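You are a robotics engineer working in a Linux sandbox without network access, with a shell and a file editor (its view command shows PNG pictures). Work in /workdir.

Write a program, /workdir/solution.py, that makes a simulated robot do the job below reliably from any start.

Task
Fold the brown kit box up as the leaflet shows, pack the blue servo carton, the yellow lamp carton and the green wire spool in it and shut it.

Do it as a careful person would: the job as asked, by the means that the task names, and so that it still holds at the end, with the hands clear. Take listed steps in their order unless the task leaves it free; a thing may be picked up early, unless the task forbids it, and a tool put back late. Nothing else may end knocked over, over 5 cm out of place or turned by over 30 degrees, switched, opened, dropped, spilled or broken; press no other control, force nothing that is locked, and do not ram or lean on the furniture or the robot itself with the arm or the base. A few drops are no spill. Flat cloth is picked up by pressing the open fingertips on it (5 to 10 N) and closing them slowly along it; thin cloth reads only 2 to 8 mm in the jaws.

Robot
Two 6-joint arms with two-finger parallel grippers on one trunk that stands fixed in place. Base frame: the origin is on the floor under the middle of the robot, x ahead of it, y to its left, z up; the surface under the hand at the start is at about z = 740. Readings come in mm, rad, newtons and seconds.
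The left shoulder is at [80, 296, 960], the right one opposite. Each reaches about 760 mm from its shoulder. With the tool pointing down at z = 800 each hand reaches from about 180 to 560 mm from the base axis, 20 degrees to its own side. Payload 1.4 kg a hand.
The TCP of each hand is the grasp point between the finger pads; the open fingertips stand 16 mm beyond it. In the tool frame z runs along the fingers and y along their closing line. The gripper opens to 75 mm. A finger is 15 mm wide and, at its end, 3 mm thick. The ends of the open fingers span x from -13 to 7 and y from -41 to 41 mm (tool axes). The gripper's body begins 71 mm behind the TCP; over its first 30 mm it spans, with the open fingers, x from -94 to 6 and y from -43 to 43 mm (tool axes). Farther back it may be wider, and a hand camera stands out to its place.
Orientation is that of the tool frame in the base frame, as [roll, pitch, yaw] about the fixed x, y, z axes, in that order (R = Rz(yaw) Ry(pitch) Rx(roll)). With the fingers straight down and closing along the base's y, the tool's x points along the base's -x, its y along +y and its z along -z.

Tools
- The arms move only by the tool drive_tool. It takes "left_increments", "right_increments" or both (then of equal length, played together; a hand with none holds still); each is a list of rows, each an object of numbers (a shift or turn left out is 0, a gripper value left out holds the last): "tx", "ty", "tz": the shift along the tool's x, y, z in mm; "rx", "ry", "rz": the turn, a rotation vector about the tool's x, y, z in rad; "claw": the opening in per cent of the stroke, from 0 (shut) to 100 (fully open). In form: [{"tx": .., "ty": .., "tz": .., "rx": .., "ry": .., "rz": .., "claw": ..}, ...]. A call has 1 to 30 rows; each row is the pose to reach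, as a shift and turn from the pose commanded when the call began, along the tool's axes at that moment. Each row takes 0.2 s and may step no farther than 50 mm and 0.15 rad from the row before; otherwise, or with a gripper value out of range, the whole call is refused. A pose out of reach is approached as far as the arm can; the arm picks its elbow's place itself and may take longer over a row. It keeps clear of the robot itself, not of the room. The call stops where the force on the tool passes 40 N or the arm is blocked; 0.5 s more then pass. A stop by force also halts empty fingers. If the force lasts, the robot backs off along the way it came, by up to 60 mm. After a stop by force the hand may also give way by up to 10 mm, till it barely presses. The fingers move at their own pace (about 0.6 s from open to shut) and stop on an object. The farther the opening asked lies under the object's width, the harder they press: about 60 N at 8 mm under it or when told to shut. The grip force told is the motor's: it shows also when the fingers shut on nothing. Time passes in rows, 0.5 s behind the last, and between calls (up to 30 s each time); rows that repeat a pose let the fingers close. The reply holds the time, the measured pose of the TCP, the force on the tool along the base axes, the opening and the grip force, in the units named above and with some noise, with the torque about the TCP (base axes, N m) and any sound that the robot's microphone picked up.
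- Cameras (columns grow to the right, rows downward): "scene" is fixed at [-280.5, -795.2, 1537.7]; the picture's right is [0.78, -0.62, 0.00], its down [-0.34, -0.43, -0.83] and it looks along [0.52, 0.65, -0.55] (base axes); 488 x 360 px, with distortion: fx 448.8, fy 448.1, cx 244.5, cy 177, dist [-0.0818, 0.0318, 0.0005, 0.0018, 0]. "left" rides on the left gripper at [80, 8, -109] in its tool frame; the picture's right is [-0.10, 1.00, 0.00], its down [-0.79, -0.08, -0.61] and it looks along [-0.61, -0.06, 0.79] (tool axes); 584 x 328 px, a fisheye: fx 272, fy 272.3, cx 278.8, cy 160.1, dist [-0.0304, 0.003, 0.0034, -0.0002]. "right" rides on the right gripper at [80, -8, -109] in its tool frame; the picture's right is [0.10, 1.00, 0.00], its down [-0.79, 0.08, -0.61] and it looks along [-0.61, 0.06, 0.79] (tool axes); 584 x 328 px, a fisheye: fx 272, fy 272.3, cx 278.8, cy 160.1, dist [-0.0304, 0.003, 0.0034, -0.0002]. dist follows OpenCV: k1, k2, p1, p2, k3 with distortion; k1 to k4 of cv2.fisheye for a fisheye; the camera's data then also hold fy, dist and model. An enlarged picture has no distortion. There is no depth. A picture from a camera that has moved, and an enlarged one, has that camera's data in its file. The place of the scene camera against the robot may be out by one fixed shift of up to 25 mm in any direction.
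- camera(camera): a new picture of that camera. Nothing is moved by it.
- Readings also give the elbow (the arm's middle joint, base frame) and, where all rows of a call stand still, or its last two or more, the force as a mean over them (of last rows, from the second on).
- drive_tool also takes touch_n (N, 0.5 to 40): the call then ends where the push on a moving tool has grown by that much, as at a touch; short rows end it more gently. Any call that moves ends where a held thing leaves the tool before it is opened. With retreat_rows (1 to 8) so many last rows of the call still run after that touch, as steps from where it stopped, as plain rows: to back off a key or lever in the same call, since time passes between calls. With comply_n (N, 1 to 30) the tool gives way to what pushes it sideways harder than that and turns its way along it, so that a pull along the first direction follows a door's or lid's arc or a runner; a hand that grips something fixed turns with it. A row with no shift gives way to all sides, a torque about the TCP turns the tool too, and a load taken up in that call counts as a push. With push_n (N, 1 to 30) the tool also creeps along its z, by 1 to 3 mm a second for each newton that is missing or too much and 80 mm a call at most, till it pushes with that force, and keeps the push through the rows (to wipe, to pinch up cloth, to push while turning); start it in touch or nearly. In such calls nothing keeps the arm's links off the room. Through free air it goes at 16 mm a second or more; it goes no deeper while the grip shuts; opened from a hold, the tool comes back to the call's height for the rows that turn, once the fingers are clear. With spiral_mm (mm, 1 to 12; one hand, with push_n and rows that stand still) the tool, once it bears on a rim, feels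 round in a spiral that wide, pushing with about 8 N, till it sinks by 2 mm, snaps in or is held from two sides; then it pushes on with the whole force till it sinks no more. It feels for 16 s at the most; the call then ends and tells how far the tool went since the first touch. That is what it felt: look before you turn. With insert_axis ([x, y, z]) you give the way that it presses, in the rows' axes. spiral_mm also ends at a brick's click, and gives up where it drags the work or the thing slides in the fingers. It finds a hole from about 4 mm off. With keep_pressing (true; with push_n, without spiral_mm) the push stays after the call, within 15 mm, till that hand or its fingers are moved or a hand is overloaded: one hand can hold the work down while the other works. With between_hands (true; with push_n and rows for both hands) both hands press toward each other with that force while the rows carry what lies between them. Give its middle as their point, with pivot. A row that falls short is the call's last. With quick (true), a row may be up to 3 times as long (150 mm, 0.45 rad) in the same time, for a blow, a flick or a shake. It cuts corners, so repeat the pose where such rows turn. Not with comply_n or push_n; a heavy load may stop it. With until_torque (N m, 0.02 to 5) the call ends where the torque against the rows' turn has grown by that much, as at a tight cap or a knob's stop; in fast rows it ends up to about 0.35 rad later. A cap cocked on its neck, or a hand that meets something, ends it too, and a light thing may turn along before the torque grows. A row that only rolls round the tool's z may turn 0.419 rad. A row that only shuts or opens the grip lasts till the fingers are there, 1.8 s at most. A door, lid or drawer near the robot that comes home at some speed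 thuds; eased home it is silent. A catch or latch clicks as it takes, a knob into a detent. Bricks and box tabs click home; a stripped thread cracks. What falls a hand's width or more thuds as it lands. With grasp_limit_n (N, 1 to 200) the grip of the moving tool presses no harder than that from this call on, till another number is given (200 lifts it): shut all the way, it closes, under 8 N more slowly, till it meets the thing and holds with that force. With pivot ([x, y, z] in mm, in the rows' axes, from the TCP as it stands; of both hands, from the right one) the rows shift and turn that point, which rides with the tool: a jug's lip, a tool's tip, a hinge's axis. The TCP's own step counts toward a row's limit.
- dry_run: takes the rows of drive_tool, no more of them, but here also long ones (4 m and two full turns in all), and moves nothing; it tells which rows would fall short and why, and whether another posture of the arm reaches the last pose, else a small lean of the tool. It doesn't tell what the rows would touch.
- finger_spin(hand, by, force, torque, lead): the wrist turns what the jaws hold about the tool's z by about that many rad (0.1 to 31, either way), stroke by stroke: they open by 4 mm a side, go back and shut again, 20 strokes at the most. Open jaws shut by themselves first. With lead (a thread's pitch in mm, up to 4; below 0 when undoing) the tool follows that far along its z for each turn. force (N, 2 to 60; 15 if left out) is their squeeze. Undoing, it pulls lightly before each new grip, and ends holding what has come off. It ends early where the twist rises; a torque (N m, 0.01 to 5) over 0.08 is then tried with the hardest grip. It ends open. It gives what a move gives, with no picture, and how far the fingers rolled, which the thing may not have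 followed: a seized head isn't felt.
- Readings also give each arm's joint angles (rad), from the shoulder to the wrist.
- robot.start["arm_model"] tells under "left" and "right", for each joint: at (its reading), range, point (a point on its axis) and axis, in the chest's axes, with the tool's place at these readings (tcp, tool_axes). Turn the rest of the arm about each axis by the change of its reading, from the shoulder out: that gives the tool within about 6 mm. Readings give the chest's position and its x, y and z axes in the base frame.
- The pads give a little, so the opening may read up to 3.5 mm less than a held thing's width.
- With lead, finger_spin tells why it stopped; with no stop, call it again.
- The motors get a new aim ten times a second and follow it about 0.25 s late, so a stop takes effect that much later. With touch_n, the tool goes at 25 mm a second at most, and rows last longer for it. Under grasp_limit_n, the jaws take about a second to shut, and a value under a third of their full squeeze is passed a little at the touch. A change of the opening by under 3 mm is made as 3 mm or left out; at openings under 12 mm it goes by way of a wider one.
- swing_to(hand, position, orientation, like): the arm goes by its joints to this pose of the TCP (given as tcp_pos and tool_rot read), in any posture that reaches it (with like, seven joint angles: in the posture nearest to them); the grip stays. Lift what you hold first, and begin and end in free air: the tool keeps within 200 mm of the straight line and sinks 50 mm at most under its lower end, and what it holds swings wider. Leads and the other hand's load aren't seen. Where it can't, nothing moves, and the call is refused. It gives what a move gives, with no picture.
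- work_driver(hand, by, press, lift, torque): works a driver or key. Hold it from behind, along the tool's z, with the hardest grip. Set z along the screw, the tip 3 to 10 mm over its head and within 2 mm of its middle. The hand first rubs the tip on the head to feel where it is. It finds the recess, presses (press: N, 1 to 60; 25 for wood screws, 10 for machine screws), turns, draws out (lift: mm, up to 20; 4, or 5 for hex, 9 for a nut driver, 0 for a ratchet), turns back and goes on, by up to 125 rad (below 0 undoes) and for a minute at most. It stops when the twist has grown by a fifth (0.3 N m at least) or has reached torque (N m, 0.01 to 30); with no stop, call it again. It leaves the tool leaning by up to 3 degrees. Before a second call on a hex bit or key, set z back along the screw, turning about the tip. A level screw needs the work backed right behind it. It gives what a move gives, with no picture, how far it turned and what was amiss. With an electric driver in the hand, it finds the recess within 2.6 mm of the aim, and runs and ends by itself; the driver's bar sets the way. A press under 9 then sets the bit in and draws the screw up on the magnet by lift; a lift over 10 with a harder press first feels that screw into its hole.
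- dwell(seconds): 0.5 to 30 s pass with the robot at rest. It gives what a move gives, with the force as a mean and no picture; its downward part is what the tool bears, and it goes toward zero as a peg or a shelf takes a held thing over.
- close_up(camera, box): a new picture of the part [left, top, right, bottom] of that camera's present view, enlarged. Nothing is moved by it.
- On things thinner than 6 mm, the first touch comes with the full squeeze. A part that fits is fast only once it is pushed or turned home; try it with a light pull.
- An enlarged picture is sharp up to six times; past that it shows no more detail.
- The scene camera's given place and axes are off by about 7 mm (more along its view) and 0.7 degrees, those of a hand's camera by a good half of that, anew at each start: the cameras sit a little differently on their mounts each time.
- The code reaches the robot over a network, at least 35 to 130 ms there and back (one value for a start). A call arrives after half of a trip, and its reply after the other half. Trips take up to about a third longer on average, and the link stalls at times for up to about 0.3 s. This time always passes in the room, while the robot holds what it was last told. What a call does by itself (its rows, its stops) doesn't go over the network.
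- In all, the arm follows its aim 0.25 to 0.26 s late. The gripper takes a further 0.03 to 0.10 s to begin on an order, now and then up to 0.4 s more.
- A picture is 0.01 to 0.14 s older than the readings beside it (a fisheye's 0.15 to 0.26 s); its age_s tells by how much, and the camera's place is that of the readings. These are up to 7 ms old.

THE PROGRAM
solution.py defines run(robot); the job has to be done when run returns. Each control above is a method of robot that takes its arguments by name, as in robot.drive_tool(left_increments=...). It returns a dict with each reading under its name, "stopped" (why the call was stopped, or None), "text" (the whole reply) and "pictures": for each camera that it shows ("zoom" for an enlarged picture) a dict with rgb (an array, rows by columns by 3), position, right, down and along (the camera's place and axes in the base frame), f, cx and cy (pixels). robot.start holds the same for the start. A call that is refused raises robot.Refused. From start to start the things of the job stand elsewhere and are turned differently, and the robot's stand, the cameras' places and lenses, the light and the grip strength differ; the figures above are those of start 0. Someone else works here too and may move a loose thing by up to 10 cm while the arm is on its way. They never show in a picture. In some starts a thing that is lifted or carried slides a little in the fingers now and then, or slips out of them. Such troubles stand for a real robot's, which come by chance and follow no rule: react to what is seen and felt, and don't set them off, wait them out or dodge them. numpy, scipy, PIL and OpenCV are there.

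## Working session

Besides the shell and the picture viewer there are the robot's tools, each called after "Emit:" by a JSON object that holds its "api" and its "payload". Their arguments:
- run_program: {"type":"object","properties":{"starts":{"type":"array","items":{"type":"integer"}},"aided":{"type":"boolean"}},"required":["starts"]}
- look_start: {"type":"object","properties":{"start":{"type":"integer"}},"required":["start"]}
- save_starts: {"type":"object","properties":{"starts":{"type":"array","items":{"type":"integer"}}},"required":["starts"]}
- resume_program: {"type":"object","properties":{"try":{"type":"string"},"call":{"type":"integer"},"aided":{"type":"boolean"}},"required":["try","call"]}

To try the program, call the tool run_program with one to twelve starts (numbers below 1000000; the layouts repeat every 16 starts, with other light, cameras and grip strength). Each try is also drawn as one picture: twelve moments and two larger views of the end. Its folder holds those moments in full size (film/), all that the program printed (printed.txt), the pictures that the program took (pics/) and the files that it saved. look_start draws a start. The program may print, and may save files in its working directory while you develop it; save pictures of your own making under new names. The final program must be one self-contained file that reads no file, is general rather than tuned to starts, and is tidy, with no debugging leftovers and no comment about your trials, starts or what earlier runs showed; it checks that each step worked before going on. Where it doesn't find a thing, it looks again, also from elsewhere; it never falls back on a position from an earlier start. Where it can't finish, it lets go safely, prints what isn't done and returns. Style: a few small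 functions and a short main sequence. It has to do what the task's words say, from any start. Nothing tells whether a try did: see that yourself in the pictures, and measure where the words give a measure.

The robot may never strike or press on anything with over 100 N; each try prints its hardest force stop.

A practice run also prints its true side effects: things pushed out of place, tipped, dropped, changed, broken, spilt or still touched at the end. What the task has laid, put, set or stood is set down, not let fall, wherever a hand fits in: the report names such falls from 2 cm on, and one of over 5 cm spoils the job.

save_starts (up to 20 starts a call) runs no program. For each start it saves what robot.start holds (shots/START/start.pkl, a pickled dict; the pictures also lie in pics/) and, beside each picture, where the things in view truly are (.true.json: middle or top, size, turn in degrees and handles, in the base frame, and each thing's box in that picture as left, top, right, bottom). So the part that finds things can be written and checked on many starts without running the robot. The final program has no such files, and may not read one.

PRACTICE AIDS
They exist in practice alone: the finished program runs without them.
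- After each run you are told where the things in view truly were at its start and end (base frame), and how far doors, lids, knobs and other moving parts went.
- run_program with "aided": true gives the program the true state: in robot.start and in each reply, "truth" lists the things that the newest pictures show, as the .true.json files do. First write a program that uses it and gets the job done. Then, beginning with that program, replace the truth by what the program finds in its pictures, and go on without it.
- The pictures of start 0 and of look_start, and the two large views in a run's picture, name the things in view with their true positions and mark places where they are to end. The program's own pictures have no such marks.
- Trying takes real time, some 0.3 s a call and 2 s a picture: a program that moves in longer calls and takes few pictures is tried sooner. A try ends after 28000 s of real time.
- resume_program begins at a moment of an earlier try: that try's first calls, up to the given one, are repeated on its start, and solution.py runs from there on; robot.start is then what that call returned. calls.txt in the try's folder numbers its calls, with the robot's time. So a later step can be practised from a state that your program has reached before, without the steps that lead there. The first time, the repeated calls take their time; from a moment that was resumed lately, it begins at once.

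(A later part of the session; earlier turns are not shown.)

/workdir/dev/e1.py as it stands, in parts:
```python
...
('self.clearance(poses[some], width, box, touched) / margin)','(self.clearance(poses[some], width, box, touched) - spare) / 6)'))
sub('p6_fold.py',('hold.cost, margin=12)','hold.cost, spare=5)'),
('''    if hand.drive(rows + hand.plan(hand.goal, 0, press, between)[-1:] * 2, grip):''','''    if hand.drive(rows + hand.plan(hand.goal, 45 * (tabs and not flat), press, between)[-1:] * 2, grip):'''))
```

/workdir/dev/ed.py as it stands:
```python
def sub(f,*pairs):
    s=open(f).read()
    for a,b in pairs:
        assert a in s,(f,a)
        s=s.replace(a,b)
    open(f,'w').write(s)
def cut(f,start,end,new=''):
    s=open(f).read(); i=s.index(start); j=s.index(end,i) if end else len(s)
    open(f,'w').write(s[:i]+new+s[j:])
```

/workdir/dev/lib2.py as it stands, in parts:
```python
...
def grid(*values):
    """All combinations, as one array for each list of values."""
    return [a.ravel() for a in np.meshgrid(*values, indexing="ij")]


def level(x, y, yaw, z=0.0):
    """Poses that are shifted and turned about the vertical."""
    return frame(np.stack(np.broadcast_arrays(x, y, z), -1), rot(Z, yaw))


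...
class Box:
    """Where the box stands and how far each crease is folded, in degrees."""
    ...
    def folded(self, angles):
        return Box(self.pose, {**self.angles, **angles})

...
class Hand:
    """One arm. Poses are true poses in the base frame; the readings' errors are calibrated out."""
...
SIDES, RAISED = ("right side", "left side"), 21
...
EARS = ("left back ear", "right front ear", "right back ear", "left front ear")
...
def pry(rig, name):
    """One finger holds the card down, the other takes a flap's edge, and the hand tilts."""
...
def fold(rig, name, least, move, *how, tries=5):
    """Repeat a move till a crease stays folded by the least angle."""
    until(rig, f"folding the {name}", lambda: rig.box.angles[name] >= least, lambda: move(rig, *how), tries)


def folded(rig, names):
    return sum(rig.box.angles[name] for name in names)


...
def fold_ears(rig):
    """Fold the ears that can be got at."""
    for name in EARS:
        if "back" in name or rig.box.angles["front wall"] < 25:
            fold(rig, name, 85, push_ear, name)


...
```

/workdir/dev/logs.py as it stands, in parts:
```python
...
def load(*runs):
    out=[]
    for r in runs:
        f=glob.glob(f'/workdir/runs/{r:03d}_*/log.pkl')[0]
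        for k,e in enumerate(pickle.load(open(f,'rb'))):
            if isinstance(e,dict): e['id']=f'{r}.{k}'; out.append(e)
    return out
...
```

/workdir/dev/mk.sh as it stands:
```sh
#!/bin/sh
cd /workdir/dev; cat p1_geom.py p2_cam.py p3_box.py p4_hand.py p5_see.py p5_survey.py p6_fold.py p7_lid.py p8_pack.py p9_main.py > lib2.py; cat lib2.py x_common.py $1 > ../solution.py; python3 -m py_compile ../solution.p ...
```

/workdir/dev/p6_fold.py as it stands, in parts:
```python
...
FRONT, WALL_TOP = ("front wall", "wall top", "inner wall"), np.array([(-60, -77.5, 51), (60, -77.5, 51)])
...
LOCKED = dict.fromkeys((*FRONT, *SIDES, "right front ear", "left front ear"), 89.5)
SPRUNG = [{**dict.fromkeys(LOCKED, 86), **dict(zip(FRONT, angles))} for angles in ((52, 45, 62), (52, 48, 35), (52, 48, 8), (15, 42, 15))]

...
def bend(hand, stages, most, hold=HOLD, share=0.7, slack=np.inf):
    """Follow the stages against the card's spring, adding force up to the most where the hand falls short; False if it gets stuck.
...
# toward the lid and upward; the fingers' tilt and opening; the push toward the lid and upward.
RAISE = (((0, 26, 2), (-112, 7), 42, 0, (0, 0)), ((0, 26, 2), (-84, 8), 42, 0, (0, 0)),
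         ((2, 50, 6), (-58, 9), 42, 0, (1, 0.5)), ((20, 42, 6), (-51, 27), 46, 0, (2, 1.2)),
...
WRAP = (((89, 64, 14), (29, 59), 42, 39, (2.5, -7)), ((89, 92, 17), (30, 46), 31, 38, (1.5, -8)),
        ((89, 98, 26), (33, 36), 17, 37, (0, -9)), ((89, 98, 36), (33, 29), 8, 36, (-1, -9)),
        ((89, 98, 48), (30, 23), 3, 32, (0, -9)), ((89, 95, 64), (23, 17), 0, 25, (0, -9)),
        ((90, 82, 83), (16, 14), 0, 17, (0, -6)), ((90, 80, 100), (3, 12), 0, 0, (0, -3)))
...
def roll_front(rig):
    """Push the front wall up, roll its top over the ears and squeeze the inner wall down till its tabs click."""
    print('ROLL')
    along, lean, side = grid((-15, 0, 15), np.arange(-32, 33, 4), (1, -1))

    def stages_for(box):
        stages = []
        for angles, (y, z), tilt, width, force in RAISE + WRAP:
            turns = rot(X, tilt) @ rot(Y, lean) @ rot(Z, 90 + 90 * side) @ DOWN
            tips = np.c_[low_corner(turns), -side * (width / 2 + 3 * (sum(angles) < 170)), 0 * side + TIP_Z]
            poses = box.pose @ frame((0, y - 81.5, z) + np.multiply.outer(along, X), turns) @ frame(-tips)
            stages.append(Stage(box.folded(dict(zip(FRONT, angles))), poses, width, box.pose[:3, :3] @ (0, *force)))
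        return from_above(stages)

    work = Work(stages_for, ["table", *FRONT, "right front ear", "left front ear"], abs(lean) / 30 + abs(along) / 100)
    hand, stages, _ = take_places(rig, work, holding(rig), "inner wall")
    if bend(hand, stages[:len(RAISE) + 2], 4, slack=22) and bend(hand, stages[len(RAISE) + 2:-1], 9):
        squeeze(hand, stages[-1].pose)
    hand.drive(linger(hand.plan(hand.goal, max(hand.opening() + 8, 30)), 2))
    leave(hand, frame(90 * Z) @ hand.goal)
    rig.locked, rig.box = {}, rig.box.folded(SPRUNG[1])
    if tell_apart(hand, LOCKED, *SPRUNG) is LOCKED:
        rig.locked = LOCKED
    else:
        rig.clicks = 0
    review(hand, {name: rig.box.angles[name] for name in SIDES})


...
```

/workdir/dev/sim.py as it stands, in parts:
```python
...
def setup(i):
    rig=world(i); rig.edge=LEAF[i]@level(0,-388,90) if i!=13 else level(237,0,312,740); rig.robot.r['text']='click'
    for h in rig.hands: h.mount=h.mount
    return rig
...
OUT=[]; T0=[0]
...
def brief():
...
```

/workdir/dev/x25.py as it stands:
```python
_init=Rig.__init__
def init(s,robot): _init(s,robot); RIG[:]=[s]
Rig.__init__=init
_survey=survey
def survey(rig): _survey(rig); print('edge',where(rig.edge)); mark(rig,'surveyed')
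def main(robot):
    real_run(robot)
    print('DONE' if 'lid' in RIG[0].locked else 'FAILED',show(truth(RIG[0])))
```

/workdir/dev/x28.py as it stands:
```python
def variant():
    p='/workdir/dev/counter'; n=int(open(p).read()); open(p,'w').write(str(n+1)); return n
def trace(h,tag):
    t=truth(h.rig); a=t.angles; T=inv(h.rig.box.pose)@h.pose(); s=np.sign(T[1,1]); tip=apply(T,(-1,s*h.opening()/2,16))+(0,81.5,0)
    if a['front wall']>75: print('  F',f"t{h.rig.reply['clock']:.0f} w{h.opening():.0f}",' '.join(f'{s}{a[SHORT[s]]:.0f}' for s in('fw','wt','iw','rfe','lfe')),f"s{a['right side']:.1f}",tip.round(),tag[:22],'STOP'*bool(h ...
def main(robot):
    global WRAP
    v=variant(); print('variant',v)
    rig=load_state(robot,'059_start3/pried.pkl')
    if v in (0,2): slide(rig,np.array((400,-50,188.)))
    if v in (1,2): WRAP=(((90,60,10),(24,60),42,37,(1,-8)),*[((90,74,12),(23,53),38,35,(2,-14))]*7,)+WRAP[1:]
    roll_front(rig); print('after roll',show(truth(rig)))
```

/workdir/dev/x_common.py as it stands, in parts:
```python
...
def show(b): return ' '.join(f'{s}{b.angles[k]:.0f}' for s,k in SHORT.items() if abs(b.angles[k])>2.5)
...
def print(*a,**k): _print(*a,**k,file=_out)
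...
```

```bash
cd /workdir/dev; sed -n 75,200p p7_lid.py; cat p8_pack.py
```

```text
            return stage(bent, top, np.degrees(np.arctan2(z, y)) if tilt is None else tilt, np.hypot(y, z) + loose, force)

        closing, tucked, shut = (box.folded(dict(zip(BACK, angles))) for angles in ((90, 50), (90, 80, 95), (90, 90, 90)))
        return [stage(box, (0, -78, 121), 30, 0), stage(closing, (0, -78, 53), 30, 0, HOLD), stage(closing, (0, -110, 75), 30, 0),
                stage(closing, (0, -100, 170), 15, 10), stage(closing, (0, -10, 175), 5, 46), straddle(52, flap, 4, 5, 0), straddle(62, flap, 2, 5),
                straddle(65, flap + 14), straddle(66, flap / 2 + 64), straddle(68, 116), straddle(73, 116), straddle(80, 112),
                stage(tucked, (0, -70, 112), 30, 36), stage(tucked, (0, -50, 95), 10, 0), stage(tucked, (0, -50, 70), 10, 0, -Z),
                stage(shut, (0, -50, 51), 10, 0, -1.5 * Z)]

    return Work(stages_for, [*FRONT, "lid", "lid flap"], abs(lean) / 70 + abs(along) / 150)


def shut_lid(rig):
    """Push the lid over till its wings are inside, tuck the flap in and press the lid home; False if the wings caught on the sides."""
    print('SHUT')
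    hand, stages, tuck = take_places(rig, lowering(), tucking(), "lid")
    helper, behind = hand.other, rig.box.pose[:3, :3] @ (0, -2, -5)
    bend(hand, stages, 3)
    helper.drive(helper.plan(helper.goal) + [row for stage in tuck[:2] for row in helper.plan(stage.pose, stage.width)])
    rig.box, rig.doubt["lid"] = rig.box.folded({"back wall": 89, "lid": 50}), UNSEEN
    observe(helper)
    entered, home = rig.box.angles["lid"] > 45, False
    if entered:
        helper.move(tuck[2].pose, width=tuck[2].width)
        if bend(helper, tuck[3:-4], 4, behind, 1, 16) and bend(helper, tuck[-4:], 6, behind, 1, 12):
            rig.ask("dwell", seconds=4)
            home = apply(helper.pose(), TIP)[2] < TABLE_Z + 54.5
        trace(helper, f'pressed {home}')
    hand.move(hand.pose(), hand.pose() @ frame(-60 * Z))
    helper.move(frame(10 * Z) @ helper.goal @ frame(-60 * Z), tuck[1].pose, width=helper.width + 10)
    state = tell_apart(helper, SHUT if home else STUCK, AJAR)
    if state is SHUT:
        rig.locked = rig.locked | SHUT
    else:
        review(helper, state)
    return entered


# ---------------------------------------------------------------- the items

SLOTS = {"blue servo carton": (-42, 40, 0), "yellow lamp carton": (38, 38, 0), "green wire spool": (0, -26, 0)}
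LIFTS, HOVER = np.array([28, 60, 110, 175]), frame(-80 * Z)


class Transfer(NamedTuple):
    """How a hand takes an item somewhere: along which of its axes the jaws close, the grasp in its frame,
    the item's and the tool's poses along the table, and the lift."""
    merit: float = -np.inf
    hand: Hand = None
    axis: int = 1
    grasp: np.ndarray = None
    way: np.ndarray = None
    tools: np.ndarray = None
    lift: float = 0


def size_of(rig, name):
    return rig.things[name].high - rig.things[name].low


def leeway(rig, name, poses):
    """How far an item at these poses keeps from the box's walls and from where its wings and its flap come down."""
    x, y, _ = np.moveaxis(apply(inv(rig.box.pose) @ poses, outline(name, size_of(rig, name))), -1, 0)
    return np.minimum(83 - abs(x), np.minimum(y + 64, 77 - y)).min(-1)


def headroom(rig, poses, lift):
    """How far an item that is lifted from these poses keeps from the lid and the leaflet."""
    tall = [rig.things["leaflet"], *(rig.box.blocks()[name] for name in (*BACK[1:], *WINGS))]
    return distances(tall, poses[..., :3, 3] + np.multiply.outer(lift + 10, Z)).min(-1) - 48


def look_for(hand, name):
    """Find an item from where the hand is, or else from elsewhere; True if the hand could stay. Well inside the box it counts as packed."""
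    rig, views = hand.rig, [hand.view()]
    log_view(hand, views[0], None)
    rig.things[name] = seek(rig, name, lambda views: find_item(rig, name, views[-1:]), views)
    if rig.locked and leeway(rig, name, rig.things[name].pose) > 0:
        rig.packed[name] = inv(rig.box.pose) @ rig.things[name].pose
    return len(views) == 1


def look_between_jaws(hand, name):
    """An item as it shows between the jaws; as it was last seen if they hide too much of it."""
    view = hand.view()
    log_view(hand, view, None)
    return find_item(hand.rig, name, [view], 14) or hand.rig.things[name]


def offset_of(name, seen, planned):
    """The shift and the turn from one place of an item to another."""
    return apply(seen.pose, seen.high * Z) - apply(planned.pose, planned.high * Z), ((yaw_of(seen.pose) - yaw_of(planned.pose) + 90) % 180 - 90) * ("carton" in name)


def grasps(rig, name, axis):
    """Tool poses in an item's frame as the open jaws come to it and once they have squared it up, the turn that it makes, and the cost."""
    carton, (width, length, height) = "carton" in name, size_of(rig, name)[[axis, 1 - axis, 2]]
    shares = rig.random.normal(0, np.linspace(0.2, 1.2, 9000), (4, 9000)).clip(-1, 1)
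    skew, tilt, lean, along = shares * np.array([35 * axis, 47, 6 + 8 * axis, length / 2 - 14] if carton else [0, 46, 6, 0])[:, None]
    skew = skew if carton else rig.random.uniform(-180, 180, len(skew))
    middle = level(0, 0, 90 - 90 * axis) @ frame(np.c_[along, 0 * along, height / 2 - 1 + abs(tilt) / 15 + abs(lean) / 3])
    square = frame(rotation=rot(Y, tilt) @ rot(Z, rig.random.choice((0, 180), len(tilt))) @ DOWN) @ frame((1, 0, -10))
    cost = abs(tilt) / 60 + abs(lean) / 25 + carton * (skew / 20) ** 2 + abs(along) / 30 + 12 / (77 - width)
    return middle @ frame(rotation=rot(Z, skew) @ rot(X, lean)) @ square, middle @ square, skew, cost


def best_transfer(hand, name, axis, spots, judge):
    """The best way for a hand to take an item to one of the spots; the judge gives their cost."""
    rig, start, size = hand.rig, hand.rig.things[name].pose, size_of(hand.rig, name)
    taken, held, skew, cost = grasps(rig, name, axis)
    picks = [Stage(rig.box, start @ taken @ back, min(size[axis] + 28, 75)) for back in (HOVER, np.eye(4))]
    found, ease = hand.shortlist(picks, [name, "table", "base"], cost)
    if not len(found):
        return Transfer()
    k = rig.random.integers(len(found), size=len(spots))
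    n, turn, lift = found[k], rig.random.uniform(-150, 150, len(spots)), rig.random.choice(LIFTS[1:], len(spots))
    first = np.c_[np.tile(start[:2, 3], (len(n), 1)), yaw_of(start) + skew[n]]
    way = level(*np.moveaxis(np.linspace(first, np.c_[spots, first[:, 2] + turn], 7), -1, 0), start[2, 3])
    others = [block for other, block in rig.things.items() if other in ITEMS and other != name]
    crowded = (15 - distances(others, apply(way[-1], outline(name, size))).min((-1, -2))).clip(0)
    cost = judge(way[-1]) + cost[n] + 1 - ease[k] + abs(turn) / 500 + (lift - LIFTS[1]) / 80 + crowded / 10
    keep = (cost < np.inf) & (crowded < 9) & (headroom(rig, way[1:], lift).min(0) > 0)
    n, way, lift, cost = n[keep], way[:, keep], lift[keep], cost[keep]
    tools = np.array([start @ taken[n], *way[1:] @ held[n]])
    stages = [Stage(rig.box, poses, size[axis]) for poses in frame(np.outer(lift, Z)) @ tools]
    stages += [Stage(rig.box, tools[-1] @ back, min(size[axis] + 14, 75)) for back in (np.eye(4), HOVER)]
    found, ease = hand.shortlist(stages, [name, "table", "base"], cost)
    return next((Transfer(own - cost[k], hand, axis, taken[n[k]], way[:, k], tools[:, k], lift[k]) for k, own in zip(found, ease)), Transfer())


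def pick(hand, name, grasp, width):
    """Grip an item, after a look from above and one with the jaws round it; False if it no longer lies as planned."""
    rig, planned, wide = hand.rig, hand.rig.things[name], min(width + 28, 75)
    hand.other.park()
    hand.travel(planned.pose @ grasp @ HOVER, 75)
    stayed = look_for(hand, name)
    shift, turn = offset_of(name, rig.things[name], planned)
    if not stayed or norm(shift) > 15 or abs(turn) > 12 or name in rig.packed:
        return False
    pose = frame(shift) @ planned.pose @ level(0, 0, turn) @ grasp
    if hand.drive(hand.plan(frame(30 * Z) @ pose, wide) + hand.plan(pose, step=8)):
        shift, turn = offset_of(name, look_between_jaws(hand, name), rig.things[name])
        print('  close', shift, round(turn), (hand.pose() - pose)[:3, 3])
        if norm(shift) < 12 and abs(turn) < 15 and (hand.pose() - pose)[2, 3] < 7:
            hand.drive(linger(hand.plan(pose, 0), 7), 20)
            trace(hand, 'grasped')
            if -7 < hand.opening() - width < 10:
                return True
    hand.drive(linger(hand.plan(hand.goal, wide), 2) + hand.plan(frame(30 * Z) @ pose) + hand.plan(pose @ HOVER))
    look_for(hand, name)
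    return False


def lower(hand, tool):
    """Lower a held item bit by bit; False if it comes down on something too early."""
    for height in (30, 10):
        if hand.goal[2, 3] > tool[2, 3] + height and not (hand.move(frame(height * Z) @ tool, grip=20) and (hand.pose() - hand.goal)[2, 3] < 8):
            return False
    return True


def set_down(hand, name, place, tool):
    """Set a held item on its place, let it go and look where it lies."""
    rig = hand.rig
    hand.drive(linger(hand.plan(tool, step=5), 1), 20)
    trace(hand, f'set {(hand.pose() - tool)[:3, 3]}')
    rig.things[name] = rig.things[name]._replace(pose=place)
    hand.drive(linger(hand.plan(tool, min(hand.opening() + 13, 75)), 2) + hand.plan(tool @ HOVER) + hand.plan(hand.goal, 75))
    if leeway(rig, name, place) > 0:
        confirm(hand)
    look_for(hand, name)


def lowest_way(plan, name):
    """The tool's poses along a transfer, each lifted no higher than it has to be."""
    rig, lifts = plan.hand.rig, np.full(len(plan.way), plan.lift)
    blocks = [block for other, block in {**rig.things, **rig.box.blocks()}.items() if other not in (name, "table", "base")]
    for lift in LIFTS[LIFTS < plan.lift][::-1]:
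        room = (plan.hand.clearance(frame(lift * Z) @ plan.tools, size_of(rig, name)[plan.axis], rig.box, [name, "table"]) - 15, headroom(rig, plan.way, lift),
                distances(blocks, apply(frame(lift * Z) @ plan.way, outline(name, size_of(rig, name)))).min((1, 2)) - 25)
        lifts[minimum_filter1d(np.min(room, 0), 3) > 0] = lift
    return frame(np.outer(lifts, Z)) @ plan.tools


def transfer(rig, name, spots, judge, least=-np.inf):
    """Pick an item up, carry it as low as can be and set it down at one of the spots; False if no plan has the least merit.

    If the way or the spot turns out not to be free, the item is taken back."""
    plans = [best_transfer(hand, name, axis, spots, judge) for hand in rig.hands for axis in ((0, 1) if "carton" in name else (1,))]
    _, hand, axis, grasp, way, tools, _ = plan = max(plans, key=lambda plan: plan.merit)
    print('TRANSFER', name, round(plan.merit, 2), hand and (hand.side, axis, int(plan.lift), grasp[:3, [2, 3]].T.round(2).tolist(), where(way[-1])))
    if plan.merit > least and pick(hand, name, grasp, size_of(rig, name)[axis]):
        slip = (look_between_jaws(hand, name).pose - hand.pose() @ inv(grasp))[:3, 3] @ way[0, :3, 1 - axis]
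        print('  slip', round(slip, 1))
        tools[:, :3, 3] -= np.clip(slip, -20, 20) * way[:, :3, 1 - axis]
        tools[0] = hand.goal
        path = lowest_way(plan, name)
        if hand.move(*path, grip=20) and (leeway(rig, name, way[-1]) < 0 or unmoved(hand)) and lower(hand, tools[-1]):
            set_down(hand, name, way[-1], tools[-1])
        elif hand.opening() > size_of(rig, name)[axis] - 7:
            hand.move(*path[norm(path - hand.goal, axis=(1, 2)).argmin()::-1], frame(10 * Z) @ tools[0], grip=20)
            set_down(hand, name, way[0], tools[0])
            raise Trouble(f"the {name} could not be carried to its place")
        else:
            hand.let_go()
            look_for(hand, name)
    return plan.merit > least


def set_on_table(rig, name, cost_of):
    """Set an item down on a free spot of the table; False if no hand can."""
    def judge(poses):
        points = poses[:, :3, 3]
        blocks = [block for other, block in {**rig.things, **rig.box.blocks()}.items() if other not in (name, "table")]
        free = np.minimum(distances(blocks, points + 10 * Z).min(-1), rig.inland(points) + 15)
        return np.where(free > 65, cost_of(points[:, :2]) + (100 - free).clip(0) / 100, np.inf)

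    return transfer(rig, name, rig.random.uniform((220, -450), (650, 450), (9000, 2)), judge)


def clear_from(rig, points, but=None):
    """Put the loose items that lie near these points farther away, rather to the left, where the box will open; False if none is moved."""
    def cost_of(spots):
        return np.maximum(150 - KDTree(points[:, :2]).query(spots)[0], 0) / 25

    costs = {name: cost_of(rig.things[name].pose[:2, 3]) for name in ITEMS if name not in (but, *rig.packed)}
    return any([set_on_table(rig, name, lambda spots: np.where(cost_of(spots) < costs[name] - 1, cost_of(spots) - spots[:, 1].clip(max=0) / 150, np.inf))
                for name in sorted(costs, key=costs.get, reverse=True) if costs[name] > 2])


def turn_toward(rig, point):
    """Slide the box such that it opens to the side on which a point lies; False if it cannot be got there."""
    station = STATIONS["lid"] if point[1] > rig.box.pose[1, 3] else mirrored(STATIONS["lid"])
    places = station + rig.random.normal(0, (45, 70, 20), (80, 3)) * np.linspace(0, 2, 80)[:, None]
    return any(all(slide(rig, place) for place in legs(rig, way)) for way in ways_to(rig, places[passable(rig, places)])[:1])


def pack(rig, name, fetch):
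    """Put an item into its corner of the box. One that lies badly for that is first fetched to the hand in front of the box,
    if wanted; failing that, room is made round it, or the box is turned."""
    def judge(poses):
        room, later = leeway(rig, name, poses), [slot for other, slot in slots.items() if other not in (name, *rig.packed)]
        spare = distances([Block(pose, *rig.things[name][1:]) for pose in poses], np.array([*later, 1e4 * X]))
        return np.where(room > 6, (12 - room).clip(0) / 15 + (46 - spare).clip(0).sum(0) / 8, np.inf)

    slots = {item: apply(rig.box.pose, slot) for item, slot in SLOTS.items()}
    packer = min((hand.chain.base for hand in rig.hands), key=lambda base: base @ rig.box.pose[:2, 1])
    inside, place = slots[name][:2] + rig.random.normal(0, 17, (9000, 2)), rig.things[name].pose[:3, 3]
    if not (transfer(rig, name, inside, judge, -4 if norm(place[:2] - packer) > 520 else -np.inf)
            or fetch and set_on_table(rig, name, lambda spots: abs(norm(spots - packer, axis=1) - 380) / 100)
            or transfer(rig, name, inside, judge) or clear_from(rig, place[None], name) or turn_toward(rig, place)):
        raise Trouble(f"the {name} is out of reach")
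```

```bash
cd /workdir; grep -B12 -A8 "SAYS 553.7" runs/077_start51/dev.txt | cut -c1-170; grep -B8 -A5 "SAYS 830.8" runs/077_start59/dev.txt | cut -c1-170; grep -B6 -A4 "SAYS 314.5" runs/077_start51/dev.txt | cut -c1-250; grep -B4 -A4 "SAYS 1344.3" runs/077_start51/dev.txt | cut -c1-250; grep -B14 -A8 "SAYS 1125.0" runs/077_start53/dev.txt | cut -c1-150
```

```text
  plan (375,-108,166) -inf None way [[413.0, -247.0, 193.0]]
SLIDE [  38. -139.   26.] left side right 0.92
    see41 r t516 145/37 (378,-110,166)  | true (380,-110,167)  
     . pinched left side [ 13.8 -17.5   2.9] [0.06, -0.01, -1.0] w2  
     . carried w2  ls84
    see42 r t529 107/6 (407,-247,192)  | true (411,-247,193)  
  plan (407,-247,192) -0.14 right way None
    see43 l t542 190/17 (406,-246,192)  | true (411,-247,193)  
  hold left [-13.3 -54.1   5.8] [-0.02, 0.48, -0.88]
    see44 r t550 139/15 (407,-246,192)  | true (411,-247,193)  
  work right [[0.12, -0.86, 0.49], [-0.24, -0.51, -0.83], [153.93, 75.32, 39.39]]
     . [0. 0. 0.] [0. 0. 0.] lag[-1.9  0.8  0.8] [-0. -0. -0.]   
  SAYS 553.7 stopped in row 1 (left hand): the arm was blocked (hand on something outside); the commanded pose is now the measured one
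     . held   
  SAYS 562.7 stopped in row 6 (left hand): the arm was blocked (hand on something outside); the commanded pose is now the measured one
    see45 r t570 206/18 (407,-247,192) rs81 rbe-39 | true (412,-249,193)  
PUSH right back ear
  plan (407,-247,192) -0.29 right way None
  ASTRAY left [-0.8  9.3 -3.3 -1.9 -0.1  0.6] True
    see46 l t575 191/17 (410,-246,192)  | true (412,-249,193)  
  hold left [-22.1 -53.7   6.6] [-0.0, 0.48, -0.88]
     . squeezed w68  wt3 iw-1
     . tilted w33  wt9 iw-1 ls88
    see68 r t816 101/11 (397,-113,183) wt1 ls85 | true (395,-111,182) fw-0 wt9 ls90 
PRY inner wall
  plan (397,-113,183) 0.85 right way None
    see69 r t820 110/2 (397,-111,183)  | true (395,-111,182) wt9 ls90 
  along 20.0 lean -6 side -1 tilt 42
     . squeezed w68  fw-0 wt9 iw-1 ls90
  SAYS 830.8 stopped in row 9 (right hand): the arm was blocked; the commanded pose is now the measured one
     . tilted w43 stopped in row 9 (right hand): fw0 wt17 iw-1 ls91
    see70 r t838 204/18 (402,-124,184) wt13 ls90 | true (399,-124,184) wt17 
PRY inner wall
  plan (402,-124,184) 0.86 right way None
    see71 r t847 121/5 (401,-125,184)  | true (399,-124,184) wt17 
     . [0. 0. 0.] [0. 0. 0.] lag[-1.  -0.1 -0. ] [0.  0.  0.1]   
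     . [0. 0. 0.] [-0.1 -0.  -0. ] lag[-0.7 -0.6  0.1] [-0.   0.   0.1]   
     . [1.9 0.  0.5] [-0.1 -0.  -0. ] lag[-6.7 -2.4  3.8] [-0.5 -0.7 -0.1]   ls78
     . [1.9 0.  0.5] [-0.5 -0.1  0.5] lag[-4.7 -2.  -1. ] [-0.   0.  -0.5]   ls76
     . [ 4.3  0.  -0.5] [-0.8 -0.3  0.2] lag[-1.8 -0.9  1.4] [-0.7 -1.  -0.6]   ls97
     . [ 4.8  0.  -2.8] [-0.8 -0.3  0.4] lag[ 1.  -1.4  1.7] [-0.7 -0.9 -0.6]   ls116
  SAYS 314.5 right hand out of reach, approached as far as the arm can: row 4 (row 4: the arm would meet the other arm; short by 11.0 mm and 0.017 rad)
     . [ 7.2  0.  -9.6] [-0.7 -0.3  0.7] lag[ 5.8 -0.1 -0.7] [-0.5 -1.  -1.1]   ls137 lfe-4 lbe-4
  SAYS 315.4 left hand out of reach, approached as far as the arm can: row 1 (row 1: the arm would meet the other arm; short by 14.0 mm and 0.052 rad) | right hand out of reach, approached as far as the arm can: r
     . [  9.2   0.  -19.8] [-0.4 -0.4  0.6] lag[13.2  1.5 -9.6] [ 0.5 -1.6 -1.6]   ls137 lfe-5 lbe-5
     . [  9.2   0.  -19.8] [ 0.3 -0.8 -1.2] lag[13.5  1.1 -9.6] [ 0.6 -1.5 -1.6]   ls138 lfe-7 lbe-7
  hold right [-55.8   9.3   3. ] [0.18, -0.01, -0.98]
    see102 l t1337 66/8 (441,-24,98)  | true (445,-26,99)  
  work left [[0.67, -0.1, -0.74], [-0.75, -0.09, -0.66], [52.78, 206.77, 193.83]]
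     . pinched [ 23.2 -40.2  -0. ] [-0.7  0.7  0. ] [ 22.1 -46.7  -4.4] w2  
  SAYS 1344.3 left hand out of reach, approached as far as the arm can: row 14 (row 14: joint 4 at its end (1 is at the shoulder); short by 2.0 mm and 0.07 rad)
     . held w2  bw38 l19 lf114
  ASTRAY left [ 10.4 -11.6  25.1  10.2   0.   -6.5] True
    see103 l t1359 214/42 (440,-25,99) bw38 lf64 | true (445,-27,100) lf114 | amiss iw
MARK wings 1361.5 (440,-25,99) fw90 wt90 iw90 bw38 l17 lf64 rs90 rfe90 rbe98 rlw89 ls90 lfe90 lbe91 llw87
     . [0.  1.  0.5] [ 0.3 -0.7  0.9] lag[ 3.9  1.  -0.8] [ 0.1  0.3 -0.1]   fw6 wt44 iw7
     . [0.  2.  1.2] [ 0.6 -0.7  1.1] lag[ 2.3  2.2 -0.5] [0.6 0.3 0.1]   fw17 wt39
     . [0.  2.4 1.4] [ 0.6 -0.1  0.7] lag[ 2.5  2.5 -0.9] [ 1.5 -0.9 -0. ]   fw37 wt37
     . [0.  1.6 0.4] [0.4 0.7 0.2] lag[ 0.5 -2.6 -4.9] [ 1.2 -0.6 -0.1] w46  fw60 wt37
     . [0.  1.5 0.8] [ 0.2  0.8 -0.5] lag[-0.  -3.8 -4.7] [ 1.1 -0.7 -0.2] w46  fw72 wt38
     . [0.  1.5 0.8] [ 0.2  0.3 -0.8] lag[-0.1 -3.8 -4.5] [ 1.6 -1.3 -0.3] w46  fw72 wt38
     . [-0.   1.7 -1. ] [ 0.2 -0.2 -1.1] lag[-0.1 -2.1 -2.7] [ 0.7 -0.3 -0.1] w43  fw79 wt44 iw7
     . [ 0.   2.5 -2. ] [ 0.1 -0.4 -1.3] lag[-1.5 -4.3 -3.3] [ 1.4 -1.1 -0. ] w43  fw87 wt46 iw7
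     . [ 0.   3.5 -3. ] [ 0.1 -1.1 -1.4] lag[-1.4 -3.8 -3.2] [ 1.5 -1.1 -0.2] w40  fw91 wt48 iw7
     . [ 0.   3.5 -5. ] [-0.1 -1.6 -1.6] lag[-1.  -3.6 -1.8] [ 1.2 -1.4  0. ] w40  fw91 wt53 iw9
     . [ 0.   2.5 -7. ] [ 0.1 -2.3 -1.3] lag[-1.2  0.8  3.3] [ 0.1  0.1 -0.1] w40  fw87 wt79 iw10
     . [ 0.   1.5 -8. ] [0. 0. 0.] lag[-4.1 -1.  -2.4] [ 1.1 -0.4  0.3] w38  fw91 wt82 iw12 rfe102 lfe103
     . [ 0.  0. -9.] [-0.9  0.7 -1.5] lag[ -3.1   1.5 -10. ] [ 1.  -1.1  0.1] w38  fw91 wt81 iw17 rfe104 lfe103
     . [ 0.  0. -9.] [-2.9  2.5 -5.8] lag[-2.9  0.8 -8.8] [ 2.1 -2.3  0.4] w38  fw91 wt80 iw21 rfe104 lfe102
  SAYS 1125.0 stopped in row 2 (left hand): the force on the tool passed its limit at 40 N (the readings are from after the stop); the commanded pose 
    see89 l t1133 277/12 (394,-46,174) wt55 iw18 rs89 rfe89 ls91 | true (396,-47,174) wt50 iw24 
  apart [178.4 229.  261.6 269.8 187. ]
    see90 l t1138 232/21 (394,-45,174) wt47 iw35 | true (396,-47,174) iw24 
  apart [331.  416.2 481.  477.8 316.8]
    see91 l t1146 91/13 (393,-47,174) wt37 iw41 rs86 | true (396,-47,174) wt50 iw24 rs90 
  apart [349.4 488.  564.2 546.8 321. ]
    see92 l t1154 283/37 (393,-47,174) wt57 iw16 rs89 | true (396,-47,174) wt50 iw24 | amiss l
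  apart [479.  688.8 798.  807.6 427. ]
```

```bash
cd /workdir/dev; export OMP_NUM_THREADS=1; python3 - <<'E'
from ed import *
sub('p6_fold.py',('''RAISE = (((0, 26, 2), (-112, 7)''','''FLATTEN = (((0, 26, 2), (-40, 8), 42, 0, (0, 0)), ((0, 8, 0), (-62, 6), 42, 0, (0, -2)), ((0, 4, 0), (-84, 6), 42, 0, (0, -1)))
RAISE = (((0, 26, 2), (-112, 7)'''),
('''    """Push the front wall up, roll its top over the ears and squeeze the inner wall down till its tabs click."""''',
'''    """Push the front wall up, roll its top over the ears and squeeze the inner wall down till its tabs click.

    An inner wall that stands too steep for the fingers to lift the front wall by it is stroked down first."""'''),
('''    along, lean, side = grid((-15, 0, 15), np.arange(-32, 33, 4), (1, -1))

    def stages_for(box):
        stages = []
        for angles, (y, z), tilt, width, force in RAISE + WRAP:''','''    along, lean, side = grid((-15, 0, 15), np.arange(-32, 33, 4), (1, -1))
    steep = int(rig.box.angles["front wall"] < 20 and sum(rig.box.angles[name] for name in FRONT) > 41)

    def stages_for(box):
        stages = []
        for angles, (y, z), tilt, width, force in FLATTEN * steep + RAISE + WRAP:'''),
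('''    if bend(hand, stages[:len(RAISE) + 2], 4, slack=22) and bend(hand, stages[len(RAISE) + 2:-1], 9):''','''    if bend(hand, stages[:1 - len(WRAP)], 4, slack=22) and bend(hand, stages[1 - len(WRAP):-1], 9):'''),
('(52, 48, 8), (15, 42, 15))]','(52, 48, 8), (15, 42, 15), (2, 80, 5))]'))
E
cat sim.py | head -70; python3 - <<'E'
import json
for i in (71,73,76,78):
    print(i,json.load(open(f'/workdir/shots/{i}/pics/000_scene.true.json'))['things'][0]['centre'])
E
```

```text
"""kinematic dry run of the whole job on a layout"""
from top import *
import time,traceback
LEAF[4]=level(429,-334,215,740); LEAF[13]=level(296,-399,213,740)
def setup(i):
    rig=world(i); rig.edge=LEAF[i]@level(0,-388,90) if i!=13 else level(237,0,312,740); rig.robot.r['text']='click'
    for h in rig.hands: h.mount=h.mount
    return rig
def observe(hand): hand.rig.doubt=dict.fromkeys(CREASES,1.); return Fit(0,0,0,np.array([100]),np.array([0]))
def look_for(h,n):
    r=h.rig
    if r.locked and leeway(r,n,r.things[n].pose)>0: r.packed[n]=inv(r.box.pose)@r.things[n].pose
    return True
S.tell_apart=lambda h,*s:(setattr(h.rig,'box',h.rig.box.folded(s[0])),setattr(h.rig,'clicks',2),s[0])[2]
S.observe=observe; S.inspect=lambda h,*n:observe(h); S.look_for=look_for; S.find_item=lambda rig,n,*v:rig.things[n]; Hand.view=lambda h:None; S.log_view=lambda *a:None; S.mark=lambda rig,tag:OUT.append(f'MARK {tag} t{rig.robot.t:.0f} cpu{time.process_time()-T0[0]:.0f}'); S.trace=lambda *a:None
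op=Hand.opening; HELD=[None]; GW=[0]; pk=S.pick
def pick(h,n,g,w): GW[0]=w; return pk(h,n,g,w)
S.pick=pick
def opening(h):
    w=op(h)
    if w<1 and hasattr(h,'goal'):
        for n in ITEMS:
            if n in h.rig.things and norm(h.rig.things[n].pose[:3,3]-h.goal[:3,3])<45: HELD[0]=n
        if HELD[0]: return GW[0]
    elif w>1: HELD[0]=None
    return w
Hand.opening=opening
def review(h,a):
    a={k:min(v,31) if k in SIDES and h.rig.box.angles[k]<32 and v<45 else v for k,v in a.items()}
    if set(a)==set(SIDES): a={}
    h.rig.box=h.rig.box.folded(a|h.rig.locked)
S.review=review
OUT=[]; T0=[0]
S.print=lambda *a,**k:OUT.append(' '.join(map(str,a)))
def brief():
    s=''
    for l in OUT:
        w=l.split()
        if w[0] in('PRY','PUSH','TURN','ROLL','RAISE','TWIST','SHUT','SEAT','SQUEEZE'): s+=' '+w[0][:2]+''.join(x[0] for x in w[1:] if not x.isdigit())
        elif w[0]=='plan': s+=':'+('X' if w[2]=='-inf' else '%.1f%s'%(float(w[2]),w[3][0]))+('' if w[-1]=='None' else '>'+str([int(v) for v in eval(l.split('way ')[1])[-1]]).replace(' ',''))
        elif w[0]=='SLIDE': s+='~'
        elif w[0]=='TRANSFER': s+=f' T{w[1][0]}{w[4]}'+('L' if ', 0, ' in l[:60] else '')
        elif w[0] in('TROUBLE','FAIL'): s+=' !'+l[:70]+'!'
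        elif w[0]=='MARK' and w[1]=='end': s+=' '+l
    return s
if __name__=='__main__':
  for i in map(int,sys.argv[1:]):
    OUT.clear(); T0[0]=time.process_time(); rig=setup(i%16); rig.random=np.random.default_rng(i//16); ims=[]
    try:
        for step in (fold_sides,fold_front,fold_lid,fill,shut): step(rig); ims.append(drig(rig,i))
    except Trouble as e: OUT.append(f'FAIL {e}')
    except Exception: traceback.print_exc()
    S.mark(rig,'end'); open(f'sim_{i}.txt','w').write('\n'.join(OUT)); print(i,brief(),flush=True); pickle.dump(ims+[drig(rig,i)],open(f'sim_{i}.pkl','wb'))
71 [428.0, -64.0, 741.0]
73 [470.0, -26.0, 741.0]
76 [358.0, -133.0, 741.0]
78 [446.0, 89.0, 741.0]
```

```bash
cd /workdir/dev; export OMP_NUM_THREADS=1; cp x25.py x28.py; cat >> x28.py <<'E'
_roll=roll_front; _plan=Hand.plan; FORCED=[]; LOOSE=[0]
def plan(s,pose,width=None,*a,**k): return _plan(s,pose,0 if LOOSE[0] and width==45 else width,*a,**k)
Hand.plan=plan
def roll_front(rig):
    c=[t['centre'] for t in rig.robot.start.get('truth',[]) if t['name']=='brown kit box']
    if not FORCED and c and min(norm(np.subtract(c[0][:2],p)) for p in((428,-64),(358,-133)))<6:
        FORCED.append(1); LOOSE[0]=1
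        for _ in range(4):
            if folded(rig,FRONT)<43: print('FORCED pry'); pry(rig,'inner wall')
        LOOSE[0]=0; fold_ears(rig)
        for name in SIDES: fold(rig,name,86,push_in,name,95)
        print('FORCED',show(rig.box))
    _roll(rig)
E
./mk.sh x28.py; cat > t95.py <<'E'
from sim import *
for i,wt in ((7,50),(12,80)):
    OUT.clear(); rig=setup(i); rig.box=Box(level(400,-40,180,740),{**dict.fromkeys(SIDES,90),**dict.fromkeys(EARS,92),'wall top':wt}); S._roll(rig); print(brief())
E
python3 t95.py; python3 - <<'E'
import json
for i in (64,65,68,69,70,71,72,73,76,77,78,79):
    print(i,json.load(open(f'/workdir/shots/{i}/pics/000_scene.true.json'))['things'][0]['centre'],end='; ')
E
(nice -n 19 python3 sim.py 20 36 52 68 0 1 2 3 5 6 > sA.txt 2>&1 &); (nice -n 19 python3 sim.py 29 45 61 8 10 11 12 14 15 > sB.txt 2>&1 &); sleep 2
```

```text
 RO:-0.1l
 RO:-0.8l>[383,-108,184]~:-0.3l
64 [432.0, -23.0, 741.0]; 65 [490.0, -44.0, 741.0]; 68 [353.0, -169.0, 741.0]; 69 [356.0, -89.0, 741.0]; 70 [330.0, 0.0, 741.0]; 71 [428.0, -64.0, 741.0]; 72 [351.0, -79.0, 741.0]; 73 [470.0, -26.0, 741.0]; 76 [358.0, -133.0, 741.0]; 77 [274.0, -165.0, 741.0]; 78 [446.0, 89.0, 741.0]; 79 [453.0, 22.0, 741.0]; 
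```

Emit:
{"api": "run_program", "payload": {"starts": [68,77,72,71,76,64,79,65,69,70,73,78], "aided": true}}

```text
start 68: the program ran to its end; ended at 2233 s after 1018 calls; force stops 2, the hardest at 40 N; side effects: none; picture: runs/079_start68/film.png
truly, at the start (base frame, mm): brown kit box middle [353.0, -169.0, 741.0], turned 99.0 degrees; blue servo carton middle [555.0, 88.0, 751.0], turned 178.0 degrees; brown kit box inside top [351.0, -170.0, 743.0], turned 99.0 degrees; yellow lamp carton middle [606.0, -60.0, 750.0], turned -84.0 degrees; green wire spool middle [462.0, 25.0, 751.0], turned 73.0 degrees; folded orange t-shirt middle [480.0, 635.0, 771.0], turned -44.0 degrees; brown kit box back wall middle [248.0, -185.0, 741.0], turned to -0.0 degrees (shut 90.0, open 0.0); folded orange t-shirt middle [472.0, 631.0, 750.0], turned -46.0 degrees; brown kit box right back ear middle [231.0, -71.0, 741.0], turned to 0.0 degrees (shut 90.0, open 0.0); brown kit box right side middle [335.0, -55.0, 741.0], turned to 0.0 degrees (shut 90.0, open 0.0); brown kit box lid middle [149.0, -201.0, 741.0], turned to 0.0 degrees (shut 90.0, open 0.0); brown kit box left back ear middle [266.0, -299.0, 741.0], turned to 0.0 degrees (shut 90.0, open 0.0); brown kit box left side middle [370.0, -284.0, 741.0], turned to 0.0 degrees (shut 90.0, open 0.0); brown kit box right lid wing middle [130.0, -97.0, 741.0], turned to 0.0 degrees (shut 90.0, open 0.0); brown kit box front wall middle [457.0, -153.0, 741.0], turned to -0.0 degrees (shut 90.0, open 0.0); brown kit box left lid wing middle [162.0, -305.0, 741.0], turned to 0.0 degrees (shut 90.0, open 0.0)
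truly, at the end (base frame, mm): brown kit box middle [414.0, 12.0, 741.0], turned 4.0 degrees; brown kit box inside top [414.0, 14.0, 743.0], turned 4.0 degrees; green wire spool middle [426.0, -13.0, 754.0], turned 128.0 degrees; box leaflet middle [492.0, -411.0, 873.0], turned -143.0 degrees; brown kit box left back ear middle [344.0, 85.0, 766.0], turned to 89.4 degrees (shut 90.0, open 0.0); brown kit box back wall middle [408.0, 94.0, 766.0], turned to 87.5 degrees (shut 90.0, open 0.0); brown kit box wall top middle [420.0, -66.0, 790.0], turned to 88.5 degrees (shut 90.0, open 0.0); brown kit box front wall middle [420.0, -70.0, 766.0], turned to 89.4 degrees (shut 90.0, open 0.0); brown kit box inner wall middle [420.0, -63.0, 766.0], turned to 90.6 degrees (shut 90.0, open 0.0); brown kit box lid flap middle [419.0, -58.0, 766.0], turned to 85.7 degrees (shut 90.0, open 0.0); brown kit box right back ear middle [473.0, 95.0, 766.0], turned to 89.4 degrees (shut 90.0, open 0.0)
truly, parts that move: brown kit box back wall turns from 90 (shut) to 0 (open) degrees: -0 at the start, -0.7 to 90.5 on the way, 87.5 at the end; brown kit box right back ear turns from 90 (shut) to 0 (open) degrees: 0 at the start, -75.9 to 157.3 on the way, 89.4 at the end; brown kit box right side turns from 90 (shut) to 0 (open) degrees: 0 at the start, 0 to 160.1 on the way, 89.6 at the end; brown kit box lid turns from 90 (shut) to 0 (open) degrees: 0 at the start, -0.2 to 94 on the way, 94 at the end; brown kit box left back ear turns from 90 (shut) to 0 (open) degrees: 0 at the start, -78.9 to 156 on the way, 89.4 at the end; brown kit box left side turns from 90 (shut) to 0 (open) degrees: 0 at the start, 0 to 161 on the way, 89.4 at the end; brown kit box right lid wing turns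 from 90 (shut) to 0 (open) degrees: 0 at the start, 0 to 150.8 on the way, 88.2 at the end; brown kit box front wall turns from 90 (shut) to 0 (open) degrees: -0 at the start, -0.2 to 90.6 on the way, 89.4 at the end

start 77: the program ran to its end; ended at 1808 s after 899 calls; force stops 1, the hardest at 40 N; side effects: none; picture: runs/079_start77/film.png
truly, at the start (base frame, mm): brown kit box middle [274.0, -165.0, 741.0], turned 140.0 degrees; blue servo carton middle [517.0, -147.0, 751.0], turned -57.0 degrees; brown kit box inside top [273.0, -166.0, 743.0], turned 140.0 degrees; yellow lamp carton middle [533.0, 35.0, 750.0], turned 95.0 degrees; green wire spool middle [473.0, -219.0, 751.0], turned -54.0 degrees; brown kit box right front ear middle [254.0, -8.0, 741.0], turned to -0.0 degrees (shut 90.0, open 0.0); brown kit box left side middle [363.0, -239.0, 741.0], turned to 0.0 degrees (shut 90.0, open 0.0); brown kit box left back ear middle [295.0, -320.0, 741.0], turned to 0.0 degrees (shut 90.0, open 0.0); brown kit box wall top middle [359.0, -63.0, 741.0], turned to -0.0 degrees (shut 90.0, open 0.0); brown kit box front wall middle [342.0, -84.0, 741.0], turned to -0.0 degrees (shut 90.0, open 0.0); brown kit box inner wall middle [377.0, -42.0, 741.0], turned to 0.0 degrees (shut 90.0, open 0.0); brown kit box back wall middle [206.0, -246.0, 741.0], turned to -0.0 degrees (shut 90.0, open 0.0); brown kit box right side middle [185.0, -91.0, 741.0], turned to 0.0 degrees (shut 90.0, open 0.0); brown kit box left front ear middle [432.0, -157.0, 741.0], turned to -0.0 degrees (shut 90.0, open 0.0); box leaflet middle [350.0, -481.0, 873.0], turned -144.0 degrees; brown kit box left lid wing middle [220.0, -393.0, 741.0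], turned to 0.0 degrees (shut 90.0, open 0.0)
truly, at the end (base frame, mm): brown kit box middle [401.0, -16.0, 741.0], turned 172.0 degrees; brown kit box inside top [401.0, -18.0, 743.0], turned 172.0 degrees; box leaflet middle [349.0, -485.0, 873.0], turned -145.0 degrees; brown kit box back wall middle [391.0, -98.0, 766.0], turned to 87.4 degrees (shut 90.0, open 0.0); brown kit box right front ear middle [350.0, 70.0, 766.0], turned to 89.6 degrees (shut 90.0, open 0.0); brown kit box wall top middle [412.0, 62.0, 790.0], turned to 90.1 degrees (shut 90.0, open 0.0); brown kit box front wall middle [412.0, 65.0, 766.0], turned to 89.4 degrees (shut 90.0, open 0.0); brown kit box inner wall middle [411.0, 58.0, 766.0], turned to 89.1 degrees (shut 90.0, open 0.0); brown kit box lid flap middle [411.0, 53.0, 767.0], turned to 85.9 degrees (shut 90.0, open 0.0)
truly, parts that move: brown kit box right front ear turns from 90 (shut) to 0 (open) degrees: -0 at the start, -75.3 to 157.7 on the way, 89.6 at the end; brown kit box left side turns from 90 (shut) to 0 (open) degrees: 0 at the start, 0 to 159.4 on the way, 89.4 at the end; brown kit box left back ear turns from 90 (shut) to 0 (open) degrees: 0 at the start, -73.8 to 148.3 on the way, 89.4 at the end; brown kit box wall top turns from 90 (shut) to 0 (open) degrees: -0 at the start, -0 to 98.7 on the way, 90.1 at the end; brown kit box front wall turns from 90 (shut) to 0 (open) degrees: -0 at the start, -0.2 to 90.6 on the way, 89.4 at the end; brown kit box inner wall turns from 90 (shut) to 0 (open) degrees: 0 at the start, -1.1 to 110.7 on the way, 89.1 at the end; brown kit box back wall turns from 90 (shut) to 0 (open) degrees: -0 at the start, -0.6 to 90.6 on the way, 87.4 at the end; brown kit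 box right side turns from 90 (shut) to 0 (open) degrees: 0 at the start, 0 to 159.9 on the way, 89.4 at the end

start 72: the program ran to its end; ended at 1657 s after 803 calls; force stops 0; side effects: none; picture: runs/079_start72/film.png
truly, at the start (base frame, mm): brown kit box middle [351.0, -79.0, 741.0], turned 173.0 degrees; blue servo carton middle [587.0, 241.0, 751.0], turned -69.0 degrees; brown kit box inside top [351.0, -81.0, 743.0], turned 173.0 degrees; yellow lamp carton middle [341.0, 196.0, 750.0], turned 100.0 degrees; green wire spool middle [387.0, 321.0, 751.0], turned 171.0 degrees; brown kit box right side middle [236.0, -66.0, 741.0], turned to 0.0 degrees (shut 90.0, open 0.0); brown kit box right front ear middle [249.0, 41.0, 741.0], turned to -0.0 degrees (shut 90.0, open 0.0); brown kit box front wall middle [363.0, 26.0, 741.0], turned to -0.0 degrees (shut 90.0, open 0.0); brown kit box wall top middle [366.0, 53.0, 741.0], turned to -0.0 degrees (shut 90.0, open 0.0); brown kit box right back ear middle [224.0, -170.0, 741.0], turned to 0.0 degrees (shut 90.0, open 0.0); brown kit box inner wall middle [369.0, 80.0, 741.0], turned to 0.0 degrees (shut 90.0, open 0.0); brown kit box back wall middle [339.0, -184.0, 741.0], turned to -0.0 degrees (shut 90.0, open 0.0); brown kit box left side middle [466.0, -93.0, 741.0], turned to 0.0 degrees (shut 90.0, open 0.0); brown kit box left front ear middle [478.0, 14.0, 741.0], turned to -0.0 degrees (shut 90.0, open 0.0); brown kit box right lid wing middle [222.0, -275.0, 741.0], turned to 0.0 degrees (shut 90.0, open 0.0); brown kit box left back ear middle [453.0, -197.0, 741.0], turned to 0.0 degrees (shut 90.0, open 0.0)
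truly, at the end (base frame, mm): brown kit box middle [383.0, -14.0, 741.0], turned 176.0 degrees; brown kit box inside top [383.0, -15.0, 743.0], turned 176.0 degrees; yellow lamp carton middle [357.0, -52.0, 753.0], turned -179.0 degrees; brown kit box right back ear middle [313.0, -87.0, 766.0], turned to 89.4 degrees (shut 90.0, open 0.0); brown kit box back wall middle [377.0, -96.0, 766.0], turned to 87.5 degrees (shut 90.0, open 0.0); brown kit box right front ear middle [327.0, 69.0, 766.0], turned to 89.6 degrees (shut 90.0, open 0.0); brown kit box wall top middle [389.0, 65.0, 789.0], turned to 90.9 degrees (shut 90.0, open 0.0); brown kit box front wall middle [389.0, 68.0, 766.0], turned to 89.4 degrees (shut 90.0, open 0.0); brown kit box inner wall middle [389.0, 61.0, 766.0], turned to 88.3 degrees (shut 90.0, open 0.0)
truly, parts that move: brown kit box right side turns from 90 (shut) to 0 (open) degrees: 0 at the start, 0 to 152 on the way, 89.9 at the end; brown kit box right front ear turns from 90 (shut) to 0 (open) degrees: -0 at the start, -43.9 to 156.3 on the way, 89.6 at the end; brown kit box front wall turns from 90 (shut) to 0 (open) degrees: -0 at the start, -0.2 to 90.6 on the way, 89.4 at the end; brown kit box wall top turns from 90 (shut) to 0 (open) degrees: -0 at the start, -0 to 98.5 on the way, 90.9 at the end; brown kit box right back ear turns from 90 (shut) to 0 (open) degrees: 0 at the start, -49.6 to 166 on the way, 89.4 at the end; brown kit box inner wall turns from 90 (shut) to 0 (open) degrees: 0 at the start, -0.7 to 110 on the way, 88.3 at the end; brown kit box back wall turns from 90 (shut) to 0 (open) degrees: -0 at the start, -0.8 to 90.6 on the way, 87.5 at the end; brown kit box left side turns from 90 (shut) to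 0 (open) degrees: 0 at the start, 0 to 160.3 on the way, 89.9 at the end

start 71: the program did not end by itself; ended at 738 s after 371 calls; force stops 0; side effects: none; picture: runs/079_start71/film.png
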